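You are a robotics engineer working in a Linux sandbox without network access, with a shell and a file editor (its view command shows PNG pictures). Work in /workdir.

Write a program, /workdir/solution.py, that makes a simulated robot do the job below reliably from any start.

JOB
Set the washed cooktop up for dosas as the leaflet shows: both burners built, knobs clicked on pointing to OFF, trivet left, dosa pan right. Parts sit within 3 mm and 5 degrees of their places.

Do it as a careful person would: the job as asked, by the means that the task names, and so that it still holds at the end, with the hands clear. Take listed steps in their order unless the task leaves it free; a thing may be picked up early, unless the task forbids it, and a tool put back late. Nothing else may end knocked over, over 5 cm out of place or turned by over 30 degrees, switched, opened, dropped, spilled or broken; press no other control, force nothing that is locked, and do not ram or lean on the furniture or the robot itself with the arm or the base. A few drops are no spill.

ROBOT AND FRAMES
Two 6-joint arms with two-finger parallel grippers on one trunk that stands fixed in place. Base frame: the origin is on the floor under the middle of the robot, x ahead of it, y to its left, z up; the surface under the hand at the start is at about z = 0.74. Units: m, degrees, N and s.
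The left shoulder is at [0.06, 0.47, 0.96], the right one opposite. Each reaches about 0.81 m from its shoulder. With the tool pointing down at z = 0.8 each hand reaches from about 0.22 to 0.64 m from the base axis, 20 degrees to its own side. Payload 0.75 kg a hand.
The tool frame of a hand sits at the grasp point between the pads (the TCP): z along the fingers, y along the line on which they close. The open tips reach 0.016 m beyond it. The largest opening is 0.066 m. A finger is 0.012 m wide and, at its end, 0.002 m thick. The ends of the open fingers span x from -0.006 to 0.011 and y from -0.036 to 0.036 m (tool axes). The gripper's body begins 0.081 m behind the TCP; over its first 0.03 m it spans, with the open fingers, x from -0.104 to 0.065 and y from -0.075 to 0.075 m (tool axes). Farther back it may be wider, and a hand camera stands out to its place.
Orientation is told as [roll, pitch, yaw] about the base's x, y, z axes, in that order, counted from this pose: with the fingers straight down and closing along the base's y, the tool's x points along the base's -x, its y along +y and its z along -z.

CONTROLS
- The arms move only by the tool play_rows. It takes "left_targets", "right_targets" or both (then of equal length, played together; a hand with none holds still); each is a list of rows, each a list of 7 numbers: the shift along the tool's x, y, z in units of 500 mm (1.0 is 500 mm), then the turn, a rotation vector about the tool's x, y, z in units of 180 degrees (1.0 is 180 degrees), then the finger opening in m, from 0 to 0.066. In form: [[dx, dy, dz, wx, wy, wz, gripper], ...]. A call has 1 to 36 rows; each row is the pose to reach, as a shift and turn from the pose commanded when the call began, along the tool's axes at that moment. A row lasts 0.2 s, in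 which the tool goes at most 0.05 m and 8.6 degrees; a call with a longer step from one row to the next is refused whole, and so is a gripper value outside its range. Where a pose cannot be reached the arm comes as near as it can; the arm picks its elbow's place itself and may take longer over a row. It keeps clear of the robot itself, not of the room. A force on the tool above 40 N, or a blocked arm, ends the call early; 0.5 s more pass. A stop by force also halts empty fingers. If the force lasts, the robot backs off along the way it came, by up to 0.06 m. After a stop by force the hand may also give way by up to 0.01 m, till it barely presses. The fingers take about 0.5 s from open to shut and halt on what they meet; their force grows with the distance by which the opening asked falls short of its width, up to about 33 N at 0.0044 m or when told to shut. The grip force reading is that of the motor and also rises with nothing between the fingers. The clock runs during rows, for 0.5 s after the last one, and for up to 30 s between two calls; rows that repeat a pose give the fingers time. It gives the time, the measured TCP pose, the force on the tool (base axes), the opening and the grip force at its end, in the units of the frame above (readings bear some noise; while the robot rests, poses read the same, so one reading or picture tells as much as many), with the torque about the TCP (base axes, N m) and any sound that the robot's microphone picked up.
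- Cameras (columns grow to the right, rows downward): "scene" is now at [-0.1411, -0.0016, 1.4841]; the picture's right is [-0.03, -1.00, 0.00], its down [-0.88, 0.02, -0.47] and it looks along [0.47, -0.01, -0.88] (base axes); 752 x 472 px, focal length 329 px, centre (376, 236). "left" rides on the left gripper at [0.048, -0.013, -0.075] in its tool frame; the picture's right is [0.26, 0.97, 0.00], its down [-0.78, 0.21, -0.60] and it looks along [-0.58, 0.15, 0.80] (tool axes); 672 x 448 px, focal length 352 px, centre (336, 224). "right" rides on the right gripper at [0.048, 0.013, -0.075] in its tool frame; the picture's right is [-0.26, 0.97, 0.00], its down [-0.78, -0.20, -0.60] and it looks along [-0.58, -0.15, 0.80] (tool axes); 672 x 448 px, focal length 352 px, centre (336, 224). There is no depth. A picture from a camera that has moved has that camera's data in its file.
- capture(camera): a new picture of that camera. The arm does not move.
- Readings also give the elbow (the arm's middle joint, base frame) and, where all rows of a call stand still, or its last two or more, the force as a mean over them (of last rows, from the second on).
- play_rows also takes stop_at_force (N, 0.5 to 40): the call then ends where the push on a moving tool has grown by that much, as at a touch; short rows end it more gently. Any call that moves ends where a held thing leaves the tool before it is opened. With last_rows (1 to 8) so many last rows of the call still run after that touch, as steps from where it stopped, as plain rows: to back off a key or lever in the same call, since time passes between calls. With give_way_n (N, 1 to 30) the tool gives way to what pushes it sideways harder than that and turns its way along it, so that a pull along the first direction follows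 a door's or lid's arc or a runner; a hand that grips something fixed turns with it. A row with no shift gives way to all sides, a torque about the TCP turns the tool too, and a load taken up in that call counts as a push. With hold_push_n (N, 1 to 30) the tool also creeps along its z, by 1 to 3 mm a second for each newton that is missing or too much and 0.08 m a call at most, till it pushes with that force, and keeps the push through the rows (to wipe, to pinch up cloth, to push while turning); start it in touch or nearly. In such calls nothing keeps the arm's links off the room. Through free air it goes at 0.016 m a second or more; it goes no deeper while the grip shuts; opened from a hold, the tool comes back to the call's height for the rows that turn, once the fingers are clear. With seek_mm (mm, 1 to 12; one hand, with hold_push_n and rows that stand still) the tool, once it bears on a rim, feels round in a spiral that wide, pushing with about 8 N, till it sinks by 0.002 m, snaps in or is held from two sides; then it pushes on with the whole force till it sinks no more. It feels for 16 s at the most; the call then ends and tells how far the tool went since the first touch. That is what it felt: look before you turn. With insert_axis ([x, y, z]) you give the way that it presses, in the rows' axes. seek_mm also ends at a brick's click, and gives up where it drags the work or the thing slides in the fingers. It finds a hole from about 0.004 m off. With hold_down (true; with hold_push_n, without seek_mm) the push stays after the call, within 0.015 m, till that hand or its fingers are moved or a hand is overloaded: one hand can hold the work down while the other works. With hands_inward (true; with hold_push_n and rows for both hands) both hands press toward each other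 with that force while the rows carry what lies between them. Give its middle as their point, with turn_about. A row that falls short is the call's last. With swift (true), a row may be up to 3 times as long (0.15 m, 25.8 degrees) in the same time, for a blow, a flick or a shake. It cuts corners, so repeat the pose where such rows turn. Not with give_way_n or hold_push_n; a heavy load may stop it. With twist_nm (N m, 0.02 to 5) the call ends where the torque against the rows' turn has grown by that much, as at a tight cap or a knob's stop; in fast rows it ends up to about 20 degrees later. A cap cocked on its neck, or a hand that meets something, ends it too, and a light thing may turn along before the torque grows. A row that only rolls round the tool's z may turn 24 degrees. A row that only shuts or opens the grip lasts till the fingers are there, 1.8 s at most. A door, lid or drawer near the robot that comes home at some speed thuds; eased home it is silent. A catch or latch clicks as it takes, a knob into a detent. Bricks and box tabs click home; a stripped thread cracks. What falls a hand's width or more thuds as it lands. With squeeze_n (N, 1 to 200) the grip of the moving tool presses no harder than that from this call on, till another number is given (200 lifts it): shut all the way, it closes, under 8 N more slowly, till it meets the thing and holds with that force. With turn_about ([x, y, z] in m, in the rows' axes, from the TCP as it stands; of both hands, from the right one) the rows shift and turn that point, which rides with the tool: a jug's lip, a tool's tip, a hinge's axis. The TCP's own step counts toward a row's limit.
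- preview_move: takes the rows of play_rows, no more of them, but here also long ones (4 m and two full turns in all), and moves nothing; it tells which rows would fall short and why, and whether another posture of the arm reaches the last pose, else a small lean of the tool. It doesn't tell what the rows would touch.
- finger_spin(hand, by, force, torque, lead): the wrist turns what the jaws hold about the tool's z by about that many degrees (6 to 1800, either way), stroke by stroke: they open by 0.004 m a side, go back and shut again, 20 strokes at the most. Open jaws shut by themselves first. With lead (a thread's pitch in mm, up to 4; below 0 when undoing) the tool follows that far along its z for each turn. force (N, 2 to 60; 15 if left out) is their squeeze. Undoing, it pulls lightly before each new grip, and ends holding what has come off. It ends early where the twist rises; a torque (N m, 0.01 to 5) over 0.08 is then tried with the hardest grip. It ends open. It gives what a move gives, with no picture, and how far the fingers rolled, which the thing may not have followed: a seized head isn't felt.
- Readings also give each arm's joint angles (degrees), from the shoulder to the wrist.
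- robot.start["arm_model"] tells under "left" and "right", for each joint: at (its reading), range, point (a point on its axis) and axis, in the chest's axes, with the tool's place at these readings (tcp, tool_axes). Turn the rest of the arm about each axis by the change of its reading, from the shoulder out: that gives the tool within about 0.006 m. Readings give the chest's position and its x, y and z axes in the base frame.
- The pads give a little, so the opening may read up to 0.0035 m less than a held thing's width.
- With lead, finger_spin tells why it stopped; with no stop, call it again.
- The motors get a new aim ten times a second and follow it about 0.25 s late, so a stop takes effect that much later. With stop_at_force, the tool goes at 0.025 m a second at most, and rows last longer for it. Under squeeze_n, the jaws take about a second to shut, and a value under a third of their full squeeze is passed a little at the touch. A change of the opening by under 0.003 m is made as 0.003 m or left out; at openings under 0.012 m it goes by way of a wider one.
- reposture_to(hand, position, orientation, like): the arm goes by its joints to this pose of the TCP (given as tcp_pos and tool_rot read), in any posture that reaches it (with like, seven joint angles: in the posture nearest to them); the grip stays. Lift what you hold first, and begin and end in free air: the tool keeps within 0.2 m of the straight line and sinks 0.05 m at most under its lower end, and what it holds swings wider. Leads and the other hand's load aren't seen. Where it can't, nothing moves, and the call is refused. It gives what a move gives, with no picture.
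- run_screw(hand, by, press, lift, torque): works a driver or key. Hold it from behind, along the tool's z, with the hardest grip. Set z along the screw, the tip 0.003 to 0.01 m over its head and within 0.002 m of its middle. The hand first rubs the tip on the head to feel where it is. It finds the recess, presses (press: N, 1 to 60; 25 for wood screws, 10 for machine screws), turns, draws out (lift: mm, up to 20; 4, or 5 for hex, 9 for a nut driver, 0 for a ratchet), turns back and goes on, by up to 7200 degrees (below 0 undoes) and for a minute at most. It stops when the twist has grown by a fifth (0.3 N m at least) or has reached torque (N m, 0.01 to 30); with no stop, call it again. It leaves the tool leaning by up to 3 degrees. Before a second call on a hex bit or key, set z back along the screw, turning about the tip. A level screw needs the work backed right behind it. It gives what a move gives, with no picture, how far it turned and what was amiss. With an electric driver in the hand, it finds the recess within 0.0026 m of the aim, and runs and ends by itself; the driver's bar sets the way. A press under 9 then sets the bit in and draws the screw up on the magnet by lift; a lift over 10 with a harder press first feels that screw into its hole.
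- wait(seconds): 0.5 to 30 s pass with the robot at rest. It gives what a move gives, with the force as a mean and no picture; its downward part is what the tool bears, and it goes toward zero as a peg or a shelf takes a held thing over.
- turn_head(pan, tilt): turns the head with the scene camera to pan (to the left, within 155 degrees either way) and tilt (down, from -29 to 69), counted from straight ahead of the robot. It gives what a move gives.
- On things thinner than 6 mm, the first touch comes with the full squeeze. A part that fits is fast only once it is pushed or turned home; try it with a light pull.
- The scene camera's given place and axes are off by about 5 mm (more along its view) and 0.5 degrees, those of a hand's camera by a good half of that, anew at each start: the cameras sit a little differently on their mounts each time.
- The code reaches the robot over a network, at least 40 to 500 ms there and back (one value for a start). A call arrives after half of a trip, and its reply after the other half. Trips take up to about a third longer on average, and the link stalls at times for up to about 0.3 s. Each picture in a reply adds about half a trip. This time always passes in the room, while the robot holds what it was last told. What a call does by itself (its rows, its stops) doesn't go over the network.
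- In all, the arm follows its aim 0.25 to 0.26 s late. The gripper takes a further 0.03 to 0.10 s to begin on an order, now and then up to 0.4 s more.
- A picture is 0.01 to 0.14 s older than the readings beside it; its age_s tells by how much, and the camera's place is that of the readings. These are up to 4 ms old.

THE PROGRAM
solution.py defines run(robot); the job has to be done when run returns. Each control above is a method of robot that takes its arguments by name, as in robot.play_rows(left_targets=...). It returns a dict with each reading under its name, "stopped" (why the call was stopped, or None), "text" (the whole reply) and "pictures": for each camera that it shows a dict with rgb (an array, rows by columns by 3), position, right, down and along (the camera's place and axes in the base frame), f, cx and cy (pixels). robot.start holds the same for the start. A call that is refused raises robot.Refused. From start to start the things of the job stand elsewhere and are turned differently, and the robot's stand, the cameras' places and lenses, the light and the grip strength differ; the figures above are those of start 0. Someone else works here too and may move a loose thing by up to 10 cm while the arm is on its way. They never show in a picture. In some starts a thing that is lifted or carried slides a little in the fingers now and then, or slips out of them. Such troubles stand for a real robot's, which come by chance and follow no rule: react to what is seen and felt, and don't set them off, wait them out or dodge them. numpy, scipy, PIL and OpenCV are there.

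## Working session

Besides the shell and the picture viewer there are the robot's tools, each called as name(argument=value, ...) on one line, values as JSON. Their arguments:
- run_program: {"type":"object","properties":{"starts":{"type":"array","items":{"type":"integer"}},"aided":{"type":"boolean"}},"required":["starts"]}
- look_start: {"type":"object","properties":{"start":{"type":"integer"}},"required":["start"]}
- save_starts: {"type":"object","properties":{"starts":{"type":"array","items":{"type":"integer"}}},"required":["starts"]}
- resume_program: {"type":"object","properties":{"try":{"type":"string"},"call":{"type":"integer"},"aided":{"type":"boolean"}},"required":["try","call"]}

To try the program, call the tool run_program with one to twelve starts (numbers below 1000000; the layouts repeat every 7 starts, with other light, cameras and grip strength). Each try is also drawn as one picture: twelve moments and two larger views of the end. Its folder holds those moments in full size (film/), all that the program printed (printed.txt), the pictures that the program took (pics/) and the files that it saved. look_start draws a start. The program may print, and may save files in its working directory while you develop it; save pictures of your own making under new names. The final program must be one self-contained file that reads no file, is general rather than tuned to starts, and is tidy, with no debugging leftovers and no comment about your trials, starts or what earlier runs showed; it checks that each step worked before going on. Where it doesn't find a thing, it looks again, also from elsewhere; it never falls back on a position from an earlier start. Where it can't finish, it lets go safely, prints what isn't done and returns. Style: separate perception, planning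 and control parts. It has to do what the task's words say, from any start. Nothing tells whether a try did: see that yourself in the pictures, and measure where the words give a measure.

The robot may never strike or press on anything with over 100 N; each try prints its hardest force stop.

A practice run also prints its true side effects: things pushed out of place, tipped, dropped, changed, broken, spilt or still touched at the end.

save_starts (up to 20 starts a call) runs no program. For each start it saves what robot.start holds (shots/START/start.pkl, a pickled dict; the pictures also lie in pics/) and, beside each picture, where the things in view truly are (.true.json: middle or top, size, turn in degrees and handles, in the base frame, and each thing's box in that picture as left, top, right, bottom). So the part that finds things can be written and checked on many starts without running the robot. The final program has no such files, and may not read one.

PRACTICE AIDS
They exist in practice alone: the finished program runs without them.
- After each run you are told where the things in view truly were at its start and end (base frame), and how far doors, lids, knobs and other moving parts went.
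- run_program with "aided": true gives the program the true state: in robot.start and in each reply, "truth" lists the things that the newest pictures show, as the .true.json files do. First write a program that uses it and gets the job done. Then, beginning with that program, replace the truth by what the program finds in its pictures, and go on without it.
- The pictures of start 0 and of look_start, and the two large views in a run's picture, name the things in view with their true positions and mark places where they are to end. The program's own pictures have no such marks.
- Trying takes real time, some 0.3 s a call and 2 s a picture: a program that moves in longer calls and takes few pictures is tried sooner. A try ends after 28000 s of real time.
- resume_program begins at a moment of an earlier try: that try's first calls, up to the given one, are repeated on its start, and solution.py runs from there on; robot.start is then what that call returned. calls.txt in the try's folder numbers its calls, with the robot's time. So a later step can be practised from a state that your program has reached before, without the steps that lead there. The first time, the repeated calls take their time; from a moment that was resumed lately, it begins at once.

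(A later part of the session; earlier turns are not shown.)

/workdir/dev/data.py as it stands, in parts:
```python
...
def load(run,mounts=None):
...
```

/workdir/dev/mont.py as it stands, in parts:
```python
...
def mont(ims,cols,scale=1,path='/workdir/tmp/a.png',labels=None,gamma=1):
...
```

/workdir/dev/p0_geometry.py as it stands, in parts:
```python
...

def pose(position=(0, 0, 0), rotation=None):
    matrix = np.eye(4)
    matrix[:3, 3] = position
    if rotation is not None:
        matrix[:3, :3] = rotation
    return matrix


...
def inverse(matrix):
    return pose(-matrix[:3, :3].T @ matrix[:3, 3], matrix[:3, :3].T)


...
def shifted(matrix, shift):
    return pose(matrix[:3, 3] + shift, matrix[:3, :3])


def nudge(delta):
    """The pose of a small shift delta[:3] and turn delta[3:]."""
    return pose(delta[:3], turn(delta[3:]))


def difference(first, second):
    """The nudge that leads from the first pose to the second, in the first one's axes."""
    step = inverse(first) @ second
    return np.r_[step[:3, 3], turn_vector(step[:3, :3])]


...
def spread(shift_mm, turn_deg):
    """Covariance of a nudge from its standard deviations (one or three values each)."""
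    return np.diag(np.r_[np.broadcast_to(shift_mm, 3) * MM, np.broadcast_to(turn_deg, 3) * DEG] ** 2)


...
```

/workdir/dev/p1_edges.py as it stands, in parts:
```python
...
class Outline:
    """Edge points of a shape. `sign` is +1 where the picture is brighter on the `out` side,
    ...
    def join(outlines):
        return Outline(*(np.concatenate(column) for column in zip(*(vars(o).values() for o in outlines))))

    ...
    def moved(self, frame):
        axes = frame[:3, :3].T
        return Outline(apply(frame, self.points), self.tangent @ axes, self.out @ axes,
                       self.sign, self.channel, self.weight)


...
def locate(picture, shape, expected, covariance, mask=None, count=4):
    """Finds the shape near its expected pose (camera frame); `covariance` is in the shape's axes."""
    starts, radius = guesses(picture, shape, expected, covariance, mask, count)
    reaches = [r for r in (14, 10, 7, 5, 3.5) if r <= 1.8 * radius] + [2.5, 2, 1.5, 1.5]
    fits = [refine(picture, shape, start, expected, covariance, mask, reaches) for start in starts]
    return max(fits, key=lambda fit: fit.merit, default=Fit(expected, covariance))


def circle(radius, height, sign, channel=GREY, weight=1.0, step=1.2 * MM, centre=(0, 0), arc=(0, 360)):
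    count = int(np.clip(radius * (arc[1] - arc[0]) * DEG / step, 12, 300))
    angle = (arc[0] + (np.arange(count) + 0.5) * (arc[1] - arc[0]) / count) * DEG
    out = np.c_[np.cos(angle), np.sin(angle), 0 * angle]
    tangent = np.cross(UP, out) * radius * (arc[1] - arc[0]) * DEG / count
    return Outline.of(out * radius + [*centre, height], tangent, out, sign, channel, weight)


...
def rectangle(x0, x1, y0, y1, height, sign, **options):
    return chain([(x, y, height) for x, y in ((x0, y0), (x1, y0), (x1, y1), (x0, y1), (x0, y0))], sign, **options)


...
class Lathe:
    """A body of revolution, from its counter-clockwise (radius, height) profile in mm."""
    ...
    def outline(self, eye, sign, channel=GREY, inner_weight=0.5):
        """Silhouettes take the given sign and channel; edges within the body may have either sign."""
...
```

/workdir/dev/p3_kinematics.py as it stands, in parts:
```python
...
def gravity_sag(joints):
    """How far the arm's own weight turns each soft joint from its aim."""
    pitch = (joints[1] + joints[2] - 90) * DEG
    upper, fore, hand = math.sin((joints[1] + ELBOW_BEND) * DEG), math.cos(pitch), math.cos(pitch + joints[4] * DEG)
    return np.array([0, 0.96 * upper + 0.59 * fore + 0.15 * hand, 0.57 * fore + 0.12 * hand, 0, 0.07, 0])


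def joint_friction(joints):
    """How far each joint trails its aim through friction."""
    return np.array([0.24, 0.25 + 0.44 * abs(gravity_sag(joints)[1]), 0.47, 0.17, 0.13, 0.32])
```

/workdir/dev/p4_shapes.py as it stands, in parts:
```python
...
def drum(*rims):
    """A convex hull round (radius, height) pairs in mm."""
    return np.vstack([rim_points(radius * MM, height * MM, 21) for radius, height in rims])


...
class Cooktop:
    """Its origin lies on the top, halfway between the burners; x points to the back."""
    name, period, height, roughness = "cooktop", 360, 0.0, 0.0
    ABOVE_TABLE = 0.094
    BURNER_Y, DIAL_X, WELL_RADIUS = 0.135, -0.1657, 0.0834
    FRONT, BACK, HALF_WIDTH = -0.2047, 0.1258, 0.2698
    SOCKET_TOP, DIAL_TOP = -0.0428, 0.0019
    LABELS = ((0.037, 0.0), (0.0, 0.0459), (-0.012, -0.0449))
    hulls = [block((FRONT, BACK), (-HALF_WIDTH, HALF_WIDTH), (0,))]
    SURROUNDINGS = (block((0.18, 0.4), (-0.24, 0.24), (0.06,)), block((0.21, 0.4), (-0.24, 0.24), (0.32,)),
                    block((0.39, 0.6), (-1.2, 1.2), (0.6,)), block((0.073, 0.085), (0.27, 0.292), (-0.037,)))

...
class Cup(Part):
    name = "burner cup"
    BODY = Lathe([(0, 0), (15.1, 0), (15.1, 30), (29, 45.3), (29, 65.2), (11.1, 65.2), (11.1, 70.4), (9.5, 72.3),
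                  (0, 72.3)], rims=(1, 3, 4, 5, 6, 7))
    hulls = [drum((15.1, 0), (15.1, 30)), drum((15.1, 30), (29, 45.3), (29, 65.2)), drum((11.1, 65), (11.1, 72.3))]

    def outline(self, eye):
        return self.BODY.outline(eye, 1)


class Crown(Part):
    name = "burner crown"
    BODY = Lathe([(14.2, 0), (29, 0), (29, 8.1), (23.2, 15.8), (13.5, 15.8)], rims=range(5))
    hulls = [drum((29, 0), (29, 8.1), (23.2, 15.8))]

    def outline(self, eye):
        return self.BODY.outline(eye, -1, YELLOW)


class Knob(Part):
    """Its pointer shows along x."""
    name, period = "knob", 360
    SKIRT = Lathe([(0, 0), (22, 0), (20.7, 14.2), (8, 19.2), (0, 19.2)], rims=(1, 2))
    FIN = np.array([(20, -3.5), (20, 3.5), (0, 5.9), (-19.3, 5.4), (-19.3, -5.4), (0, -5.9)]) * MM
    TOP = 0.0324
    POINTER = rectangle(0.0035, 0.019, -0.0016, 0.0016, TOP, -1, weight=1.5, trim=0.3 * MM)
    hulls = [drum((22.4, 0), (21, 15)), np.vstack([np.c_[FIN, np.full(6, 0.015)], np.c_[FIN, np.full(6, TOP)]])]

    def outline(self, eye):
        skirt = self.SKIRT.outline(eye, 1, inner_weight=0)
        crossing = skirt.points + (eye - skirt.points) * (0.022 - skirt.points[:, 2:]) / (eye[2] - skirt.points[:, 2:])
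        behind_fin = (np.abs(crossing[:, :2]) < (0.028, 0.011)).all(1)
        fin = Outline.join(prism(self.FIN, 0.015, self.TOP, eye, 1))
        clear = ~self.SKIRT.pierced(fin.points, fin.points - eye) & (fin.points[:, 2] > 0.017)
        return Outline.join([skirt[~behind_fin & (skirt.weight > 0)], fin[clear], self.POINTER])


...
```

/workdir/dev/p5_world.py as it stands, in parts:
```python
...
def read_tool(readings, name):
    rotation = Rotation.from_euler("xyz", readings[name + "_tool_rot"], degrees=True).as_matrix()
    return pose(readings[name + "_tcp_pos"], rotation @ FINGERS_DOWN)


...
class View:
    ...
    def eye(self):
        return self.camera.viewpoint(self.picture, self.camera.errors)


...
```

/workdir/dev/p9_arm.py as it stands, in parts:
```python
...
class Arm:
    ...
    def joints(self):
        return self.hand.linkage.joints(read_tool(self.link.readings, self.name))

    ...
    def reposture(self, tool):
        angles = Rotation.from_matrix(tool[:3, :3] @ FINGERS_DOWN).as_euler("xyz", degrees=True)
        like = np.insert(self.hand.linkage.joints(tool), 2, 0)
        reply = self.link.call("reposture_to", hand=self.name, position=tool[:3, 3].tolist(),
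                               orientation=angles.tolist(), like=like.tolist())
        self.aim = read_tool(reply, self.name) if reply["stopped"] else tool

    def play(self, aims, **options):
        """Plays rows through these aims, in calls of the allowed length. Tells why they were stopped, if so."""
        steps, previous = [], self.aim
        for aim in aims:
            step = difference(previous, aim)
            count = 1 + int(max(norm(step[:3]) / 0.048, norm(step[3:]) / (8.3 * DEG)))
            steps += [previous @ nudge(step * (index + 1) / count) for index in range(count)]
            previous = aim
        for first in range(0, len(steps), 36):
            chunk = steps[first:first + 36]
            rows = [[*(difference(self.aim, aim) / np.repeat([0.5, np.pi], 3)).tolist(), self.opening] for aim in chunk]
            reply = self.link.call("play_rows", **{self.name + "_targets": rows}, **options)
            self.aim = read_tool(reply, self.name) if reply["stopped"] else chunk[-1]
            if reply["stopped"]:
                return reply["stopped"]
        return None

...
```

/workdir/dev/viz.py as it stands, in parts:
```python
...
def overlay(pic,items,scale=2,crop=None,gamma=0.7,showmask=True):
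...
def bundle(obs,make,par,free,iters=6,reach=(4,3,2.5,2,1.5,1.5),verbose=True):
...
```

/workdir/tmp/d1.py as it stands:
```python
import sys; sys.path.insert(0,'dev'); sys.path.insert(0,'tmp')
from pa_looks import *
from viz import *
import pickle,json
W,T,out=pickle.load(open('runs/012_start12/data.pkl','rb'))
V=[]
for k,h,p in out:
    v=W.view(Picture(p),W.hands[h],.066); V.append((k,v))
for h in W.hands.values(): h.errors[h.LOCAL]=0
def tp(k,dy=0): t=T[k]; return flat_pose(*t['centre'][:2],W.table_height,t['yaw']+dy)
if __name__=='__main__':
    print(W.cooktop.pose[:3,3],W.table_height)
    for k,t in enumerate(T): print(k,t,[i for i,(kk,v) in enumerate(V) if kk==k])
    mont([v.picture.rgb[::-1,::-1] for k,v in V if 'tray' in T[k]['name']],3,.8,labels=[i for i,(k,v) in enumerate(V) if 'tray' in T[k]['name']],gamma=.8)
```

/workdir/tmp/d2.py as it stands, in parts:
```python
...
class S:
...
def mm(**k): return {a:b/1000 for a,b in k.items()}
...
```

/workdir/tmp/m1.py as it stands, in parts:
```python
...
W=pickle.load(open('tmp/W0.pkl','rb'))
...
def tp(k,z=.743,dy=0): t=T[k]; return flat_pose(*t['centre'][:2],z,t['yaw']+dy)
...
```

View /workdir/tmp/a.png

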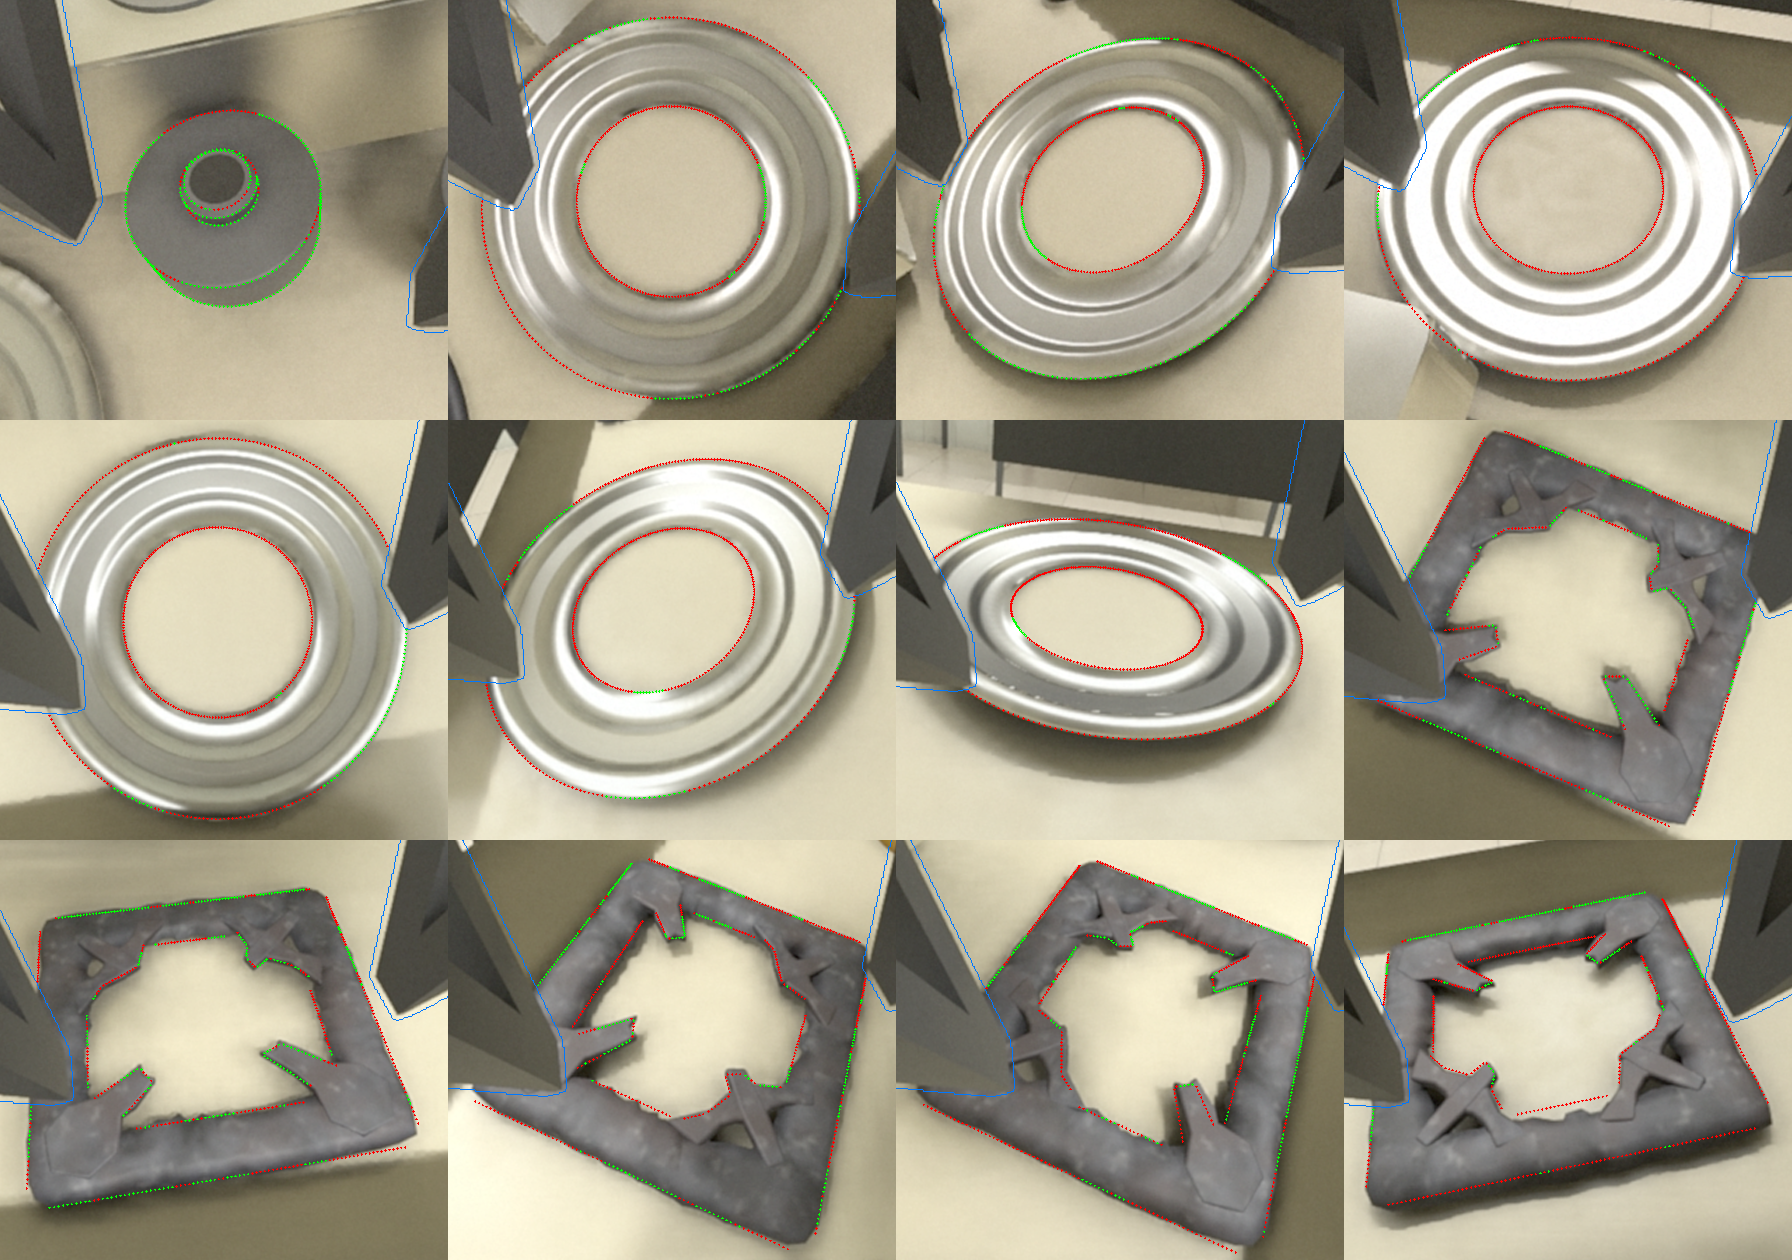

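```bash
cd /workdir; cat > tmp/d9.py <<'EOF'
from d2 import *
import m1
def wrapd(make):
    def g(p,o=None):
        sh=make(p); k=o['k'] if o else None; d=np.array([p.get('x%s'%k,0),p.get('y%s'%k,0),0]); F=pose(d)
        return S(lambda eye:sh.outline(eye-d).moved(F))
    return g
def cup(p):
    q={k:v*1000 for k,v in p.items()}
    L=Lathe([(0,0),(q['rs'],0),(q['rs'],q['z1']),(q['R'],q['z2']),(q['R'],q['z3']),(q['rp'],q['z3']),(q['rp'],q['z4']),(q['rh'],q['H']),(0,q['H'])],[1,3,4,5,6,7])
    return S(lambda eye:L.outline(eye,1))
def crown(p):
    q={k:v*1000 for k,v in p.items()}
    L=Lathe([(q['rb'],0),(q['R'],0),(q['R'],q['z1']),(q['rt'],q['H']),(q['rh'],q['H'])],[0,1,2,3,4])
    return S(lambda eye:L.outline(eye,-1,YELLOW))
def knob(p):
    q={k:v*1000 for k,v in p.items()}; K=Knob()
    K.SKIRT=Lathe([(0,0),(q['R'],0),(q['R2'],q['z1']),(8,q['z1']+5),(0,q['z1']+5)],[1,2])
    K.FIN=np.array([(p['xf'],-p['wf']),(p['xf'],p['wf']),(p['xm'],p['wm']),(p['xb'],p['wb']),(p['xb'],-p['wb']),(p['xm'],-p['wm'])]); K.TOP=p['H']
    K.POINTER=rectangle(p['p0'],p['p1'],-p['pw'],p['pw'],p['H'],-1,weight=1.5,trim=.3*MM)
    return K
def go(make,par,free,ks,extra,dy=0):
    obs=[]; par=dict(par); free=list(free)
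    L=[(k,v,tp(k,dy)) for k,v in V if k in ks]+[(100+k,m1.V[i],m1.tp(k,m1.W.cooktop.pose[2,3]-.094,dy)) for i,k in extra]
    for kk in set(l[0] for l in L):
        these=[l for l in L if l[0]==kk]; F=[locate(v.picture,make(par),inverse(v.eye)@P,spread((4,4,2),(.25,.25,1))) for k,v,P in these]
        m=np.median([(v.eye@f.pose)[:2,3]-P[:2,3] for (k,v,P),f in zip(these,F)],0)
        for (k,v,P),f in zip(these,F):
            e=inverse(v.eye)@shifted(P,[*m,0]); obs.append(dict(pic=v.picture,pose=f.pose,expected=e,cov=spread(.6,(.2,.2,1)),k=k,v=v))
        par['x%d'%kk]=par['y%d'%kk]=0; free+=['x%d'%kk,'y%d'%kk]
    g=wrapd(make); par=bundle(obs,g,par,free,verbose=False); par=bundle(obs,g,par,free,reach=(2,1.5,1.5,1.5))
    print([round(o['fit'].support,2) for o in obs]); print(np.array([difference(o['expected'],o['pose'])/U6 for o in obs]).std(0))
    return [overlay(o['pic'],[(g(par,o),o['pose'],None)],2.2,(180,180),.6)[::-1,::-1] for o in obs]
print(m1.W.cooktop.pose[2,3])
a=go(cup,mm(rs=15,z1=30,z2=45,z3=65,R=28.5,rp=11,z4=70.4,rh=9.5,H=72.3),['rs','z1','z2','z3','rp','z4','rh','H','R'],(0,4),[(5,4),(9,4),(82,0),(13,4),(90,0),(5,0)])
b=go(crown,mm(rb=14,R=28.5,z1=8,rt=23,H=16,rh=13.5),['rb','z1','rt','rh','H','R'],(2,6),[(13,2),(17,6),(86,6),(9,2),(25,6),(29,2),(33,2),(33,6)])
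c=go(knob,mm(R=22,R2=20.7,z1=14,xf=20,wf=3.5,xm=0,wm=5.9,xb=-19.3,wb=5.4,H=32,p0=3.5,p1=19,pw=1.6),['R','R2','z1','wf','wm','xb','wb','p0','p1','pw','H'],(10,11),[(21,11),(25,11),(86,10),(17,11),(17,10),(33,11),(9,10)],90)
mont(a[:10:2]+b[:10:2]+c[:10:2],5)
EOF
PYTHONPATH=$PYTHONPATH:tmp python3 tmp/d9.py
```

```text
0.8380259390391385
sup 0.65 rs=15.02(0.05) z1=29.39(0.26) z2=44.29(0.09) z3=63.86(0.09) rp=10.86(0.03) z4=68.96(0.10) rh=9.47(0.04) H=71.33(0.11) R=28.71(0.04) x0=-0.57(0.28) y0=-0.51(0.29) x100=-0.32(0.40) y100=0.13(0.37) x4=0.03(0.31) y4=0.04(0.32) x104=2.33(0.42) y104=0.58(0.35)
[0.76, 0.64, 0.65, 0.55, 0.51, 0.59, 0.59, 0.66, 0.84, 0.7, 0.68, 0.64, 0.66, 0.69, 0.63]
[0.32 0.22 0.25 0.05 0.05 0.02]
sup 0.73 rb=13.95(0.06) z1=8.01(0.06) rt=22.74(0.03) rh=13.23(0.03) H=15.55(0.05) R=28.32(0.03) x2=0.45(0.31) y2=-0.49(0.31) x102=1.76(0.37) y102=-0.02(0.31) x6=-0.12(0.27) y6=0.68(0.28) x106=1.18(0.39) y106=0.02(0.30)
[0.73, 0.8, 0.8, 0.72, 0.8, 0.82, 0.84, 0.79, 0.54, 0.61, 0.6, 0.57, 0.63, 0.82, 0.79, 0.8, 0.79]
[0.21 0.16 0.64 0.05 0.07 0.01]
sup 0.75 R=21.44(0.05) R2=19.95(0.05) z1=13.71(0.15) wf=3.10(0.10) wm=5.70(0.13) xb=-19.45(0.11) wb=5.23(0.07) p0=3.69(0.08) p1=19.00(0.07) pw=1.64(0.02) H=32.20(0.10) x10=0.77(0.31) y10=-1.28(0.32) x11=-0.89(0.28) y11=0.31(0.28) x110=-2.07(0.45) y110=-1.78(0.41) x111=2.61(0.35) y111=0.02(0.30)
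[0.7, 0.5, 0.75, 0.65, 0.69, 0.83, 0.86, 0.87, 0.57, 0.9, 0.77, 0.75, 0.87, 0.75, 0.79, 0.81]
[0.62 0.42 0.49 0.05 0.05 0.45]
```

View /workdir/tmp/a.png

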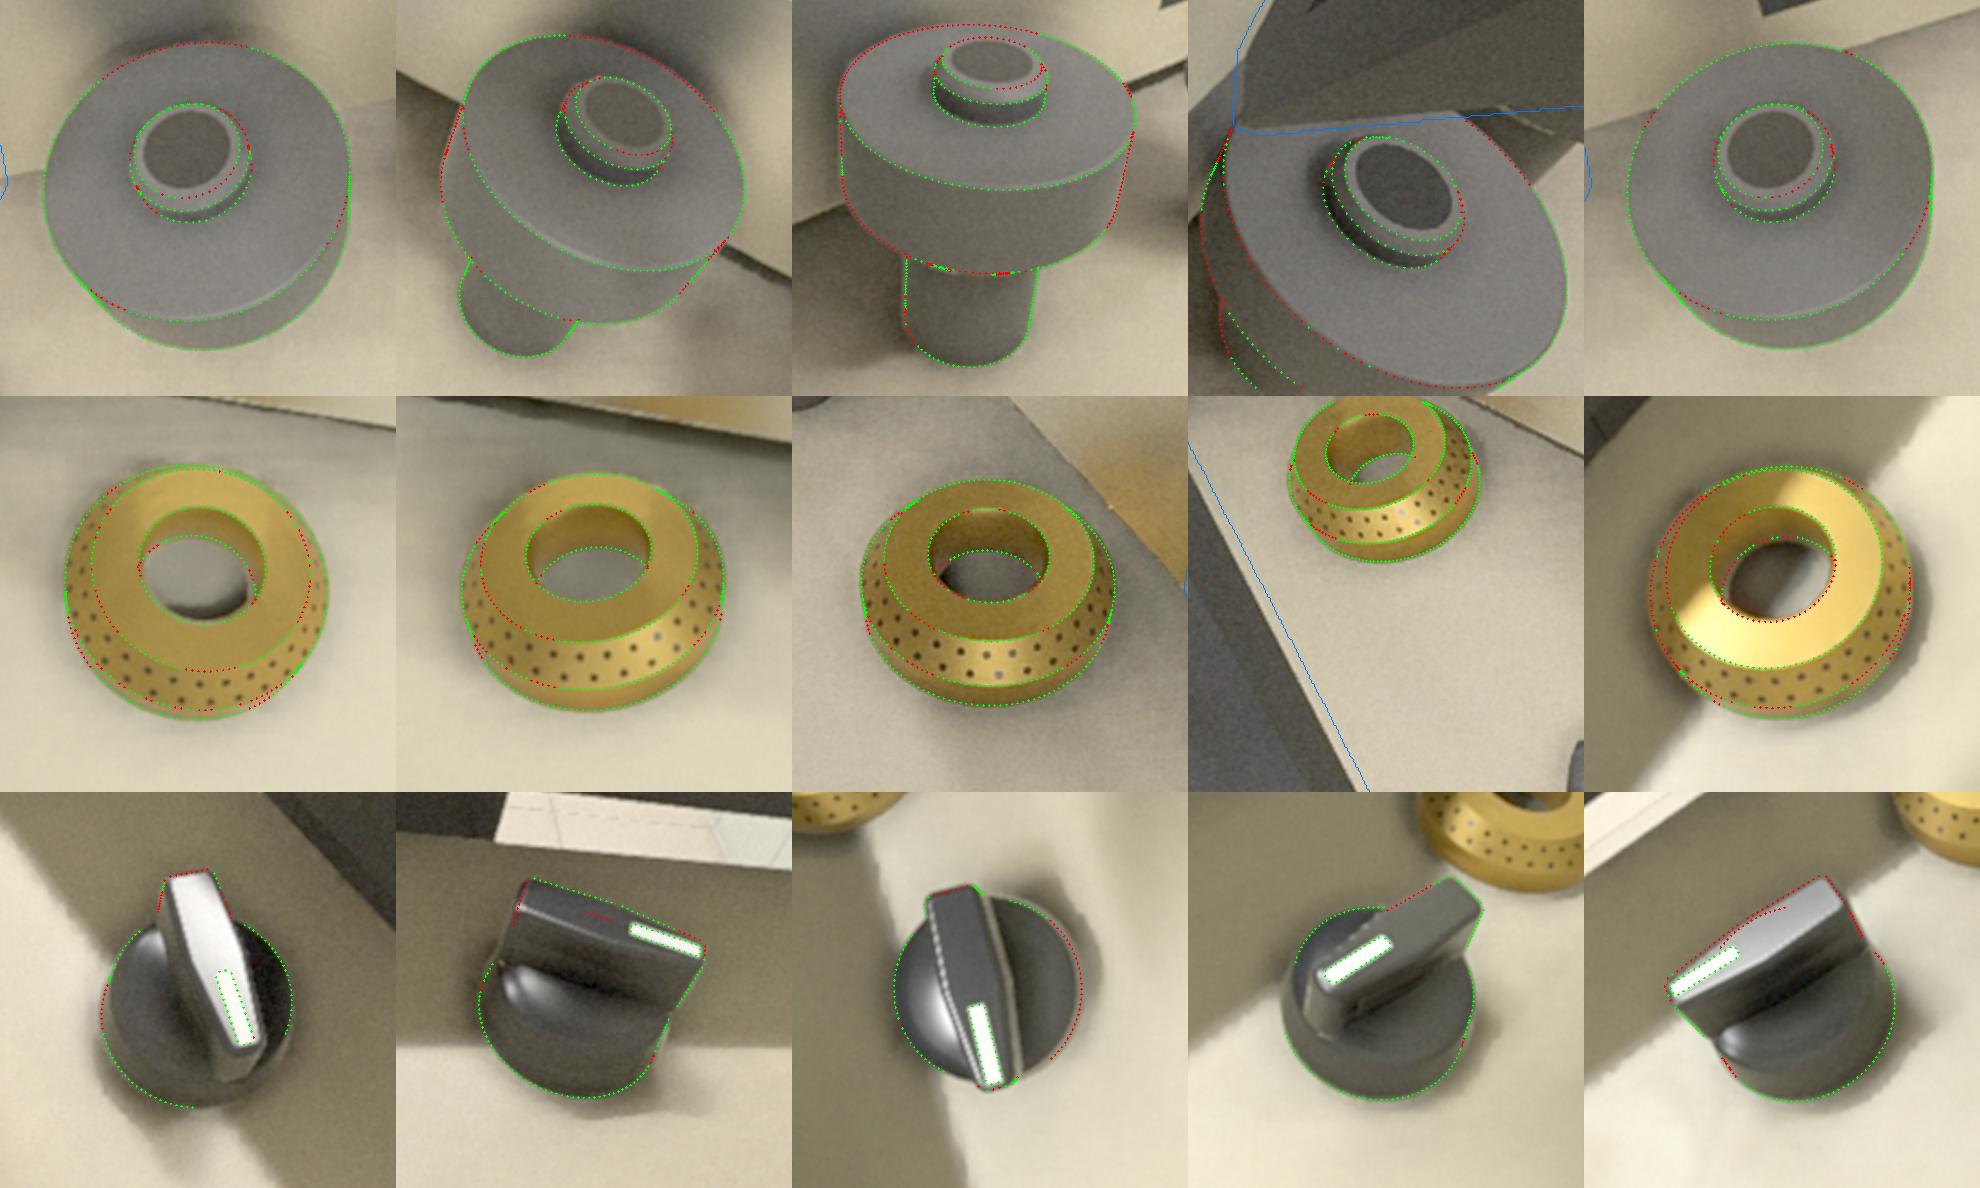

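```bash
cd /workdir; python3 - <<'EOF'
s=open('dev/p4_shapes.py').read()
s=s.replace("ABOVE_TABLE = 0.094","ABOVE_TABLE = 0.0948")
a=s.index('    BODY = Lathe([(0, 0), (15.1'); b=s.index('class Crown')
s=s[:a]+'''    BODY = Lathe([(0, 0), (15, 0), (15, 30.2), (28.7, 45.1), (28.7, 64.7), (10.9, 64.7), (10.9, 69.8), (9.5, 72.2),
                  (0, 72.2)], rims=(1, 3, 4, 5, 6))
    BORE = circle(0.0078, 0.0722, 1)
    hulls = [drum((15, 0), (15, 30)), drum((15, 30), (29, 45), (29, 65)), drum((11, 65), (11, 72.5))]

    def outline(self, eye):
        return Outline.join([self.BODY.outline(eye, 1), self.BORE])


'''+s[b:]
s=s.replace("[(14.2, 0), (29, 0), (29, 8.1), (23.2, 15.8), (13.5, 15.8)]","[(14, 0), (28.4, 0), (28.4, 8.2), (22.8, 15.8), (13.3, 15.8)]")
s=s.replace("(22, 0), (20.7, 14.2), (8, 19.2), (0, 19.2)]","(21.5, 0), (20, 13.8), (8, 18.8), (0, 18.8)]").replace("[(20, -3.5), (20, 3.5), (0, 5.9), (-19.3, 5.4), (-19.3, -5.4), (0, -5.9)]","[(20, -3.1), (20, 3.1), (0, 5.7), (-19.4, 5.2), (-19.4, -5.2), (0, -5.7)]").replace("TOP = 0.0324","TOP = 0.0323").replace("rectangle(0.0035, 0.019","rectangle(0.0037, 0.019")
open('dev/p4_shapes.py','w').write(s)
EOF
grep -E "settle" runs/012_start12/log.txt | head -40
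cat > tmp/s1.py <<'EOF'
import sys; sys.path.insert(0,'dev')
from pa_looks import *
import pickle
L=pickle.load(open('runs/012_start12/log.pkl','rb')); W,_,_=pickle.load(open('runs/012_start12/data.pkl','rb'))
print(L[5][2]['text'])
aim={}; prev={}
for i,(n,k,r) in enumerate(L):
    for h in SIDES:
        K=W.hands[h].linkage
        if n=='reposture_to' and k['hand']==h: aim[h]=pose(k['position'],Rotation.from_euler('xyz',k['orientation'],degrees=True).as_matrix()@FINGERS_DOWN)
        if n=='play_rows' and h+'_targets' in k:
            rows=k[h+'_targets']; old=K.joints(aim[h]); aim[h]=aim[h]@nudge(np.array(rows[-1][:6])*np.repeat([.5,np.pi],3))
            if r['stopped']: aim[h]=read_tool(r,h)
            q=K.joints(read_tool(r,h))
            if len(rows)<=6 and rows[-1][6]>.06 and h in prev and i>215 and i<300: print(i,h,len(rows),'%.1f'%r['time_s'],'daim',K.joints(aim[h])-old,'dq',q-prev[h],'lead+sag',K.joints(aim[h])-q+gravity_sag(q),'fr',joint_friction(q)[1].round(2))
            prev[h]=q
EOF
python3 tmp/s1.py | head -60
```

```text
[165 356s]   settle 0 [ 0.14 -1.37  0.85] [-0.14 -0.33 -0.02]
[166 357s]   settle 1 [-2.76  1.89 -2.48] [-0.07  1.07 -0.03]
[167 358s]   settle 2 [ 1.17 -1.24  1.03] [-0.04 -0.02  0.06]
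[168 359s]   settle 3 [ 1.53 -1.47  1.84] [-0.04 -0.62 -0.02]
[169 360s]   settle 4 [ 1.03  0.12 -0.01] [-0.03 -0.42  0.  ]
[170 361s]   settle 5 [-1.59  2.09 -1.49] [ 0.13  0.68 -0.03]
[170 361s] settled False
[170 361s]   settle 0 [-3.59  2.09 -1.49] [ 0.13  0.68 -0.03]
[171 362s]   settle 1 [-1.32  1.37 -1.04] [ 0.14  0.39 -0.03]
[172 363s]   settle 2 [ 1.55 -0.37  0.54] [-0.05 -0.22 -0.03]
[173 364s]   settle 3 [ 1.46 -0.25  0.73] [-0.01 -0.12 -0.23]
[174 365s]   settle 4 [-0.41  1.95  0.08] [-0.11  0.19  0.17]
[175 366s]   settle 5 [ 0.25 -1.16 -0.07] [-0.01 -0.01  0.16]
[175 366s] settled False
[175 366s]   settle 0 [ 2.25 -3.16 -0.07] [-0.01 -0.01  0.16]
[176 367s]   settle 1 [ 0.47 -1.05 -0.27] [-0.    0.09  0.18]
[177 368s]   settle 2 [-0.55 -0.74  0.46] [ 0.18 -0.22 -0.29]
[178 369s]   settle 3 [-0.6   1.05  0.18] [-0.17  0.07 -0.1 ]
[179 370s]   settle 4 [-0.23 -0.25  0.07] [ 0.03 -0.02 -0.11]
[179 370s] settled True
[179 370s]   settle 0 [ 1.77  3.75 10.07] [ 0.03 -0.02 -0.11]
[180 372s]   settle 1 [-1.19  0.51 -0.97] [-0.01  0.06 -0.01]
[181 373s]   settle 2 [-0.79  0.02 -1.16] [-0.02  0.16 -0.02]
[182 374s]   settle 3 [ 0.22 -1.16  0.78] [ 0.07  0.06 -0.04]
[183 375s]   settle 4 [ 1.09 -1.38  1.94] [ 0.08 -0.43 -0.03]
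[184 376s]   settle 5 [-0.17  1.03 -0.33] [0.1  0.17 0.07]
[184 376s] settled False
[184 376s]   settle 0 [-2.17 -0.97  2.17] [0.1  0.17 0.07]
[185 377s]   settle 1 [-0.21 -0.12 -0.17] [-0.06  0.08  0.19]
[185 377s] settled True
[222 416s]   settle 0 [-0.92 -1.99 15.81] [ 0.7  -1.56 -0.45]
[223 418s]   settle 1 [-3.37 -1.41 15.84] [ 1.03 -1.96 -0.59]
[224 420s]   settle 2 [ 5.22 -2.32 16.63] [-0.03 -2.98 -0.15]
[225 422s]   settle 3 [-0.68  0.96 12.67] [-0.16 -1.56  0.82]
[226 424s]   settle 4 [-2.44 -1.37 11.57] [ 0.6  -1.28 -0.69]
[227 425s]   settle 5 [-2.    0.21 11.8 ] [ 0.11 -1.28 -0.25]
[227 425s] settled False
[227 425s]   settle 0 [-4.    0.21 11.8 ] [ 0.11 -1.28 -0.25]
[228 427s]   settle 1 [-1.9  -0.25 12.07] [-0.15 -1.58  0.02]
[229 429s]   settle 2 [-0.04  0.36 13.19] [ 0.23 -1.85  0.2 ]
taken
219 left 3 413.2 daim [0. 0. 0. 0. 0. 0.] dq [-0.01 -0.24  0.1   0.01 -0.06 -0.01] lead+sag [ 0.06  2.37  1.25  0.12 -2.41 -0.06] fr 0.84
225 left 6 423.6 daim [-0.01  0.   -0.01  1.32  0.03  1.1 ] dq [ 0.04  0.24 -0.02  1.14  0.07  0.68] lead+sag [ 0.22  4.33  1.05 -0.75 -2.59  0.51] fr 0.76
226 left 6 425.4 daim [-0.05  0.02  0.01 -1.21  0.01 -0.04] dq [ 0.01 -0.11  0.08 -0.76  0.03  0.15] lead+sag [ 0.16  4.45  0.98 -1.2  -2.61  0.32] fr 0.76
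227 left 6 427.2 daim [-0.57  0.25 -1.   -0.05  0.19 -0.65] dq [ 0.03  0.19 -0.32 -0.44 -0.17  0.09] lead+sag [-0.44  4.53  0.3  -0.81 -2.26 -0.42] fr 0.76
228 left 6 429.0 daim [-0.21  0.02 -0.27  0.56 -0.02 -0.47] dq [-0.36 -0.06 -0.27  0.87  0.06 -1.17] lead+sag [-0.29  4.61  0.31 -1.12 -2.34  0.28] fr 0.76
229 left 6 430.8 daim [ 0.7  -0.01  0.03 -0.47  0.01  0.9 ] dq [ 0.15  0.22 -0.29 -0.52  0.26  0.45] lead+sag [ 0.26  4.38  0.62 -1.07 -2.59  0.73] fr 0.76
230 left 6 432.6 daim [-0.01  0.02  0.67  0.04  0.03  0.24] dq [ 0.01 -0.08  0.19  0.09  0.08  0.21] lead+sag [ 0.24  4.48  1.1  -1.12 -2.65  0.76] fr 0.76
231 left 6 434.4 daim [-0.02 -0.01  0.12 -0.05  0.01  0.03] dq [ 0.02 -0.1   0.37 -0.   -0.37  0.01] lead+sag [ 0.19  4.57  0.85 -1.17 -2.27  0.78] fr 0.76
232 left 6 436.1 daim [-0.62 -0.43  0.53  0.01 -0.33 -0.66] dq [-0.2  -0.32  0.27  0.29 -0.14 -0.58] lead+sag [-0.23  4.46  1.11 -1.44 -2.46  0.7 ] fr 0.76
233 left 6 437.9 daim [ 0.55 -0.03  0.26  0.13 -0.01  0.51] dq [ 0.01  0.1   0.19 -0.32  0.3   0.45] lead+sag [ 0.31  4.33  1.17 -0.99 -2.78  0.76] fr 0.76
234 left 6 439.7 daim [0.05 0.01 0.08 0.05 0.03 0.03] dq [ 0.07 -0.26  0.37 -0.02 -0.22  0.26] lead+sag [ 0.29  4.59  0.88 -0.92 -2.53  0.53] fr 0.75
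235 left 6 441.5 daim [-0.02 -0.02 -0.98  0.07 -0.02 -0.13] dq [ 0.06  0.01 -0.57 -0.11 -0.24  0.22] lead+sag [ 0.21  4.57  0.47 -0.74 -2.31  0.18] fr 0.76
236 left 6 443.3 daim [-0.52  0.    0.67  0.19 -0.03 -0.47] dq [ 0.01  0.1   0.05  0.3   0.15 -0.22] lead+sag [-0.32  4.46  1.1  -0.85 -2.48 -0.07] fr 0.76
238 left 6 447.3 daim [ 0.01  0.13  0.04 -0.24 -0.22 -0.03] dq [ 0.03  0.07  0.36  0.08 -0.72 -0.15] lead+sag [ 0.31  4.65  0.75 -1.52 -2.24  0.79] fr 0.76
239 left 6 449.1 daim [-0.01  0.01 -0.75 -0.16 -0.07 -0.01] dq [ 0.02 -0.09 -0.17 -0.11 -0.14  0.01] lead+sag [ 0.27  4.74  0.16 -1.57 -2.17  0.77] fr 0.76
240 left 6 450.9 daim [-0.03 -0.01 -0.15 -0.01 -0.02  0.1 ] dq [-0.01  0.1  -0.15 -0.26  0.14  0.12] lead+sag [ 0.25  4.63  0.15 -1.32 -2.33  0.75] fr 0.76
241 left 6 452.8 daim [-0.02  0.01  0.    0.02  0.02 -0.02] dq [ 0.07  0.05 -0.51 -0.15 -0.04  0.09] lead+sag [ 0.16  4.6   0.67 -1.15 -2.28  0.64] fr 0.76
243 left 6 456.5 daim [-0.17  0.04  0.23 -0.57 -0.03  0.82] dq [-0.33  0.05  0.31 -0.06  0.23  0.12] lead+sag [-0.34  4.62  0.88 -1.4  -2.8   0.81] fr 0.76
244 left 6 458.3 daim [ 0.8   0.   -0.85 -0.1   0.02  0.09] dq [ 0.09  0.03 -0.31  0.01 -0.01 -0.02] lead+sag [ 0.37  4.6   0.35 -1.51 -2.77  0.92] fr 0.76
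245 left 6 460.1 daim [ 0.06  0.    0.77  0.   -0.    0.11] dq [ 0.35 -0.05  0.39 -0.25 -0.46  0.51] lead+sag [ 0.08  4.64  0.72 -1.26 -2.31  0.52] fr 0.76
246 left 6 461.9 daim [-0.7  -0.   -0.56  0.52 -0.05 -0.83] dq [-0.17 -0.04 -0.04  0.2   0.09 -0.41] lead+sag [-0.45  4.68  0.21 -0.95 -2.45  0.1 ] fr 0.76
281 left 3 497.7 daim [0. 0. 0. 0. 0. 0.] dq [ 0.02  0.01 -0.15 -0.02  0.13  0.03] lead+sag [ 0.15  3.03  0.74 -1.01 -2.93  0.77] fr 0.75
285 right 2 507.2 daim [-0.5  -0.05  1.22 -0.    0.01  0.03] dq [-0.01  0.13  0.32  0.04  0.05  0.16] lead+sag [-0.48  0.66  0.21 -0.33  0.13  0.26] fr 0.76
286 right 2 508.2 daim [-0.24 -1.6  -1.13 -0.26 -0.04 -0.7 ] dq [-0.1  -0.15 -0.64 -0.6   0.37 -0.1 ] lead+sag [-0.63 -0.79 -0.28  0.01 -0.29 -0.35] fr 0.76
287 right 2 509.2 daim [-0.14 -0.03  0.9   0.08  0.03 -0.03] dq [-0.22 -0.15  0.09  0.14  0.07 -0.49] lead+sag [-0.55 -0.68  0.54 -0.05 -0.32  0.11] fr 0.76
288 right 2 510.2 daim [ 0.64  1.63  0.31  0.2  -0.47  0.73] dq [-0.01  0.19  0.52  0.61 -0.59  0.08] lead+sag [ 0.1   0.76  0.33 -0.47 -0.21  0.76] fr 0.76
289 right 2 511.2 daim [ 0.08 -1.63 -0.83  0.04  0.44  0.36] dq [ 0.06 -0.29  0.05 -0.08  0.04  0.69] lead+sag [ 0.12 -0.58 -0.55 -0.35  0.2   0.43] fr 0.76
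290 right 2 512.2 daim [-0.81  1.81 -0.68 -0.27  0.24 -1.28] dq [-0.08  0.48 -0.66 -0.52  0.27 -0.42] lead+sag [-0.61  0.76 -0.57 -0.1   0.17 -0.44] fr 0.76
291 right 2 513.2 daim [ 1.01 -0.02  0.   -0.19 -0.03  1.18] dq [ 0.39  0.01 -0.07 -0.29  0.06  0.66] lead+sag [ 0.01  0.73 -0.5   0.    0.08  0.08] fr 0.76
292 right 6 515.0 daim [-0.91  0.96  3.57  0.49 -3.93 -1.07] dq [-0.41  0.76  2.87  0.65 -3.81 -1.05] lead+sag [-0.48  0.92  0.19 -0.16 -0.04  0.06] fr 0.76
293 right 2 516.0 daim [ 0.61  0.17 -0.92 -0.11  0.34  0.53] dq [-0.    0.23  0.05  0.1  -0.18  0.02] lead+sag [ 0.14  0.86 -0.78 -0.37  0.49  0.58] fr 0.76
294 right 2 517.0 daim [ 0.12 -1.53 -0.23 -0.27  0.32  0.46] dq [ 0.24 -0.   -0.6  -0.55  0.78  0.7 ] lead+sag [ 0.02 -0.67 -0.41 -0.09  0.03  0.33] fr 0.76
295 right 2 518.0 daim [-0.61 -0.06  0.98  0.23 -0.52 -0.54] dq [-0.03 -0.11  0.23  0.19 -0.31 -0.26] lead+sag [-0.56 -0.62  0.35 -0.06 -0.18  0.04] fr 0.76
296 right 2 519.0 daim [-0.09  0.05  0.14  0.08 -0.14  0.02] dq [-0.06 -0.05  0.09 -0.01 -0.14  0.04] lead+sag [-0.58 -0.52  0.39  0.03 -0.19  0.03] fr 0.76
297 right 3 520.1 daim [-0.02  2.39 -1.29  0.09 -0.4  -0.  ] dq [-0.03  1.03 -0.35  0.01 -0.48 -0.04] lead+sag [-0.57  0.84 -0.55  0.11 -0.11  0.06] fr 0.77
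298 right 2 521.1 daim [ 0.02 -0.01 -0.13  0.08  0.22  0.04] dq [-0.05  0.08 -0.1   0.12 -0.08 -0.03] lead+sag [-0.5   0.76 -0.57  0.07  0.19  0.14] fr 0.77
299 right 2 522.1 daim [ 0.59 -1.49 -0.03 -0.05  0.15  0.27] dq [ 0.03 -0.17 -0.14 -0.04  0.21  0.16] lead+sag [ 0.06 -0.56 -0.45  0.06  0.13  0.24] fr 0.77
```

```bash
cd /workdir; cat > tmp/s2.py <<'EOF'
import sys; sys.path.insert(0,'dev')
from pa_looks import *
import pickle
L=pickle.load(open('runs/012_start12/log.pkl','rb')); W,_,_=pickle.load(open('runs/012_start12/data.pkl','rb'))
print(L[225][2]['text'][:1200]); print(L[219][2]['text'][:300])
aim={}; prev={}; R={h:[] for h in SIDES}
for i,(n,k,r) in enumerate(L):
    for h in SIDES:
        K=W.hands[h].linkage
        if n=='reposture_to' and k['hand']==h: aim[h]=pose(k['position'],Rotation.from_euler('xyz',k['orientation'],degrees=True).as_matrix()@FINGERS_DOWN)
        if n=='play_rows' and h+'_targets' in k:
            rows=k[h+'_targets']; A=[K.joints(aim[h]@nudge(np.array(x[:6])*np.repeat([.5,np.pi],3))) for x in rows]; aim[h]=aim[h]@nudge(np.array(rows[-1][:6])*np.repeat([.5,np.pi],3))
            if r['stopped']: aim[h]=read_tool(r,h); print(i,h,r['stopped'][:80])
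            q=K.joints(read_tool(r,h))
            if len(rows)>6 and len(rows)<36 and A[-5] is not None:
                d=A[-1]-A[-5]; R[h].append(np.r_[i,np.where(np.abs(d)>.5,K.joints(aim[h])-q+gravity_sag(q)-np.sign(d)*joint_friction(q),np.nan),np.sign(d)])
for h in SIDES:
    a=np.array(R[h])
    for c in np.array_split(a,5):
        print(h,c[0,0],c[-1,0],'bias',np.nanmean(c[:,1:7],0),'fr',np.nanmean(c[:,1:7]*c[:,7:],0),'sd',np.nanstd(c[:,1:7],0))
EOF
python3 tmp/s2.py 2>&1 | grep -v Warn
```

```text
  print(h,c[0,0],c[-1,0],'bias',np.nanmean(c[:,1:7],0),'fr',np.nanmean(c[:,1:7]*c[:,7:],0),'sd',np.nanstd(c[:,1:7],0))
  var = nanvar(a, axis=axis, dtype=dtype, out=out, ddof=ddof,
time_s: 423.6
left_tcp_pos: [0.5227, 0.198, 0.9076]
left_tool_rot: [-2.1, -26.2, -28.9]
left_contact_force: [-2.9, 3.2, 0.8]
left_wrist_torque: [0.0, -0.12, -0.08]
left_finger_gap: 0.0659
left_gripper_force: 0.0
left_joint angles: [29.8, 23.7, 0.0, 90.6, 2.7, 39.5, -1.3]
left_elbow: [0.212, 0.3831, 1.2109]
right_tcp_pos: [0.2765, -0.5192, 1.0793]
right_tool_rot: [0.5, 0.1, 1.9]
right_contact_force: [0.4, -0.1, -0.5]
right_wrist_torque: [-0.01, 0.03, 0.08]
right_finger_gap: 0.0659
right_gripper_force: 0.1
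right_joint angles: [-13.2, -25.7, 0.0, 111.3, 0.5, 94.6, -15.2]
right_elbow: [-0.0142, -0.4529, 1.2562]
left joints allow a turn about the tool's z of: [170.0, -170.0]
chest position: [0.0, 0.0001, 0.96]
chest axes: [[1.0, 0.0, 0.0], [0.0, 1.0, 0.0], [0.0, 0.0, 1.0]]
head pan, tilt: [0.0, 52.1]
time_s: 413.2
left_tcp_pos: [0.4352, 0.0221, 0.9288]
left_tool_rot: [-1.3, -17.2, -50.1]
left_contact_force: [4.0, -2.9, -2.8]
left_mean force: [3.34, -2.8, -3.04]
left_wrist_torque: [0.06, 0.04, -0.11]
left_finger_gap: 0.0659
left_gripper_force: 0.1
left_joint angles: [49.6, 37.2, 0.0, 61.2, 1.6, 6
380 right stopped in row 1 (right hand): the force on the tool passed its limit at 44 N (t
left 4.0 32.0 bias [-0.01 -0.01  0.01 -0.06  0.01  0.05] fr [ 0.03 -0.04 -0.14  0.06  0.1   0.16] sd [0.11 0.15 0.37 0.   0.24 0.17]
left 36.0 55.0 bias [-0.14  0.05 -0.04  0.21  0.03 -0.29] fr [ 0.15 -0.07 -0.05  0.17  0.12  0.12] sd [0.11 0.09 0.14 0.19 0.23 0.31]
left 57.0 75.0 bias [-0.03  0.2  -0.11  0.1   0.1  -0.06] fr [ 0.06 -0.13  0.01 -0.2   0.06  0.11] sd [0.09 0.42 0.26 0.21 0.21 0.21]
left 77.0 218.0 bias [ 0.01  0.47  0.08  0.01 -0.08 -0.1 ] fr [ 0.04 -0.37 -0.29  0.03 -0.34  0.18] sd [0.1  0.95 0.67 0.06 0.96 0.26]
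left 220.0 282.0 bias [ 1.31  3.41  1.19 -1.09 -2.62  1.  ] fr [-1.31  1.33  0.84  1.09  1.02 -0.51] sd [1.29 0.92 0.98 0.23 0.39 0.9 ]
right 17.0 96.0 bias [-0.09 -0.02  0.11   nan -0.04 -0.2 ] fr [ 0.02 -0.02 -0.13   nan  0.03 -0.03] sd [0.11 0.09 0.27  nan 0.2  0.13]
right 98.0 117.0 bias [ 0.06  0.04 -0.02 -0.08  0.07  0.09] fr [ 0.05 -0.03 -0.1  -0.03  0.06  0.16] sd [0.13 0.07 0.14 0.15 0.15 0.28]
right 119.0 139.0 bias [ 0.    0.06 -0.01 -0.17 -0.08  0.12] fr [ 0.03  0.   -0.05 -0.28  0.13 -0.07] sd [0.16 0.1  0.13 0.37 0.16 0.4 ]
right 141.0 153.0 bias [ 0.01 -0.08  0.26 -0.12 -0.12  0.05] fr [ 0.07 -0.11 -0.21  0.12 -0.1   0.01] sd [0.07 0.27 0.55 0.25 0.29 0.15]
right 155.0 390.0 bias [ 0.09  0.31 -0.08   nan  0.17  0.39] fr [-0.2  -0.25 -0.1    nan  0.14 -0.36] sd [0.44 0.39 0.22  nan 0.3  0.36]
```

```bash
cd /workdir; cat > tmp/s3.py <<'EOF'
import pickle,collections
L=pickle.load(open('runs/012_start12/log.pkl','rb'))
seen=collections.Counter()
for i,(n,k,r) in enumerate(L):
    for l in r['text'].split('\n'):
        if not l.startswith(('left_','right_','time_s','chest','head','left joints','right joints')):
            key=''.join(c for c in l if not c.isdigit())[:50]
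            if seen[key]<2: print(i,n,l[:400])
            seen[key]+=1
for i in range(206,220): n,k,r=L[i]; print(i,n,r['time_s'],r['left_tcp_pos'],r['left_contact_force'],r.get('left_mean force'))
print(L[210][2].keys())
EOF
python3 tmp/s3.py | cut -c1-420
```

```text
3 capture taken
5 capture taken
380 play_rows stops so far: 1, the hardest at 44 N
380 play_rows stopped in row 1 (right hand): the force on the tool passed its limit at 44 N (the readings are from after the stop); the commanded pose is now the measured one
381 wait stops so far: 1, the hardest at 44 N
206 play_rows 398.2 [0.4373, 0.025, 0.8523] [-6.4, 8.3, 24.5] None
207 wait 399.2 [0.4373, 0.025, 0.8523] [-6.8, 8.1, 24.9] [-6.89, 8.01, 24.78]
208 play_rows 400.1 [0.4373, 0.025, 0.8523] [-13.1, 16.5, 25.6] None
209 wait 401.1 [0.4374, 0.025, 0.8523] [-14.5, 16.5, 27.2] [-14.0, 16.04, 25.94]
210 play_rows 401.9 [0.4374, 0.0249, 0.8523] [-11.0, 13.8, 29.2] None
211 wait 403.0 [0.4374, 0.0249, 0.8523] [-10.7, 13.9, 28.7] [-11.21, 13.41, 28.74]
212 play_rows 403.8 [0.4373, 0.025, 0.8524] [-12.5, 14.7, 30.3] None
213 wait 404.9 [0.4374, 0.025, 0.8524] [-11.5, 14.3, 30.9] [-11.93, 14.59, 30.68]
214 play_rows 405.7 [0.4376, 0.0248, 0.8524] [-12.6, 14.9, 33.3] None
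215 wait 407.3 [0.4375, 0.0242, 0.8528] [3.2, -3.0, -0.1] [2.23, -3.13, 0.94]
216 play_rows 408.1 [0.4377, 0.0237, 0.853] [-0.6, 1.2, 1.6] None
217 wait 409.2 [0.4378, 0.0237, 0.8529] [-0.6, -0.1, 1.2] [-0.67, 0.36, 1.05]
218 play_rows 411.4 [0.4352, 0.022, 0.9269] [2.3, -1.6, -4.6] None
219 play_rows 413.2 [0.4352, 0.0221, 0.9288] [4.0, -2.9, -2.8] [3.34, -2.8, -3.04]
dict_keys(['stopped', 'text', 'time_s', 'left_tcp_pos', 'left_tool_rot', 'left_contact_force', 'left_wrist_torque', 'left_finger_gap', 'left_gripper_force', 'left_joint angles', 'left_elbow', 'right_tcp_pos', 'right_tool_rot', 'right_contact_force', 'right_wrist_torque', 'right_finger_gap', 'right_gripper_force', 'right_joint angles', 'right_elbow', "left joints allow a turn about the tool's z of", 'chest position', 
```

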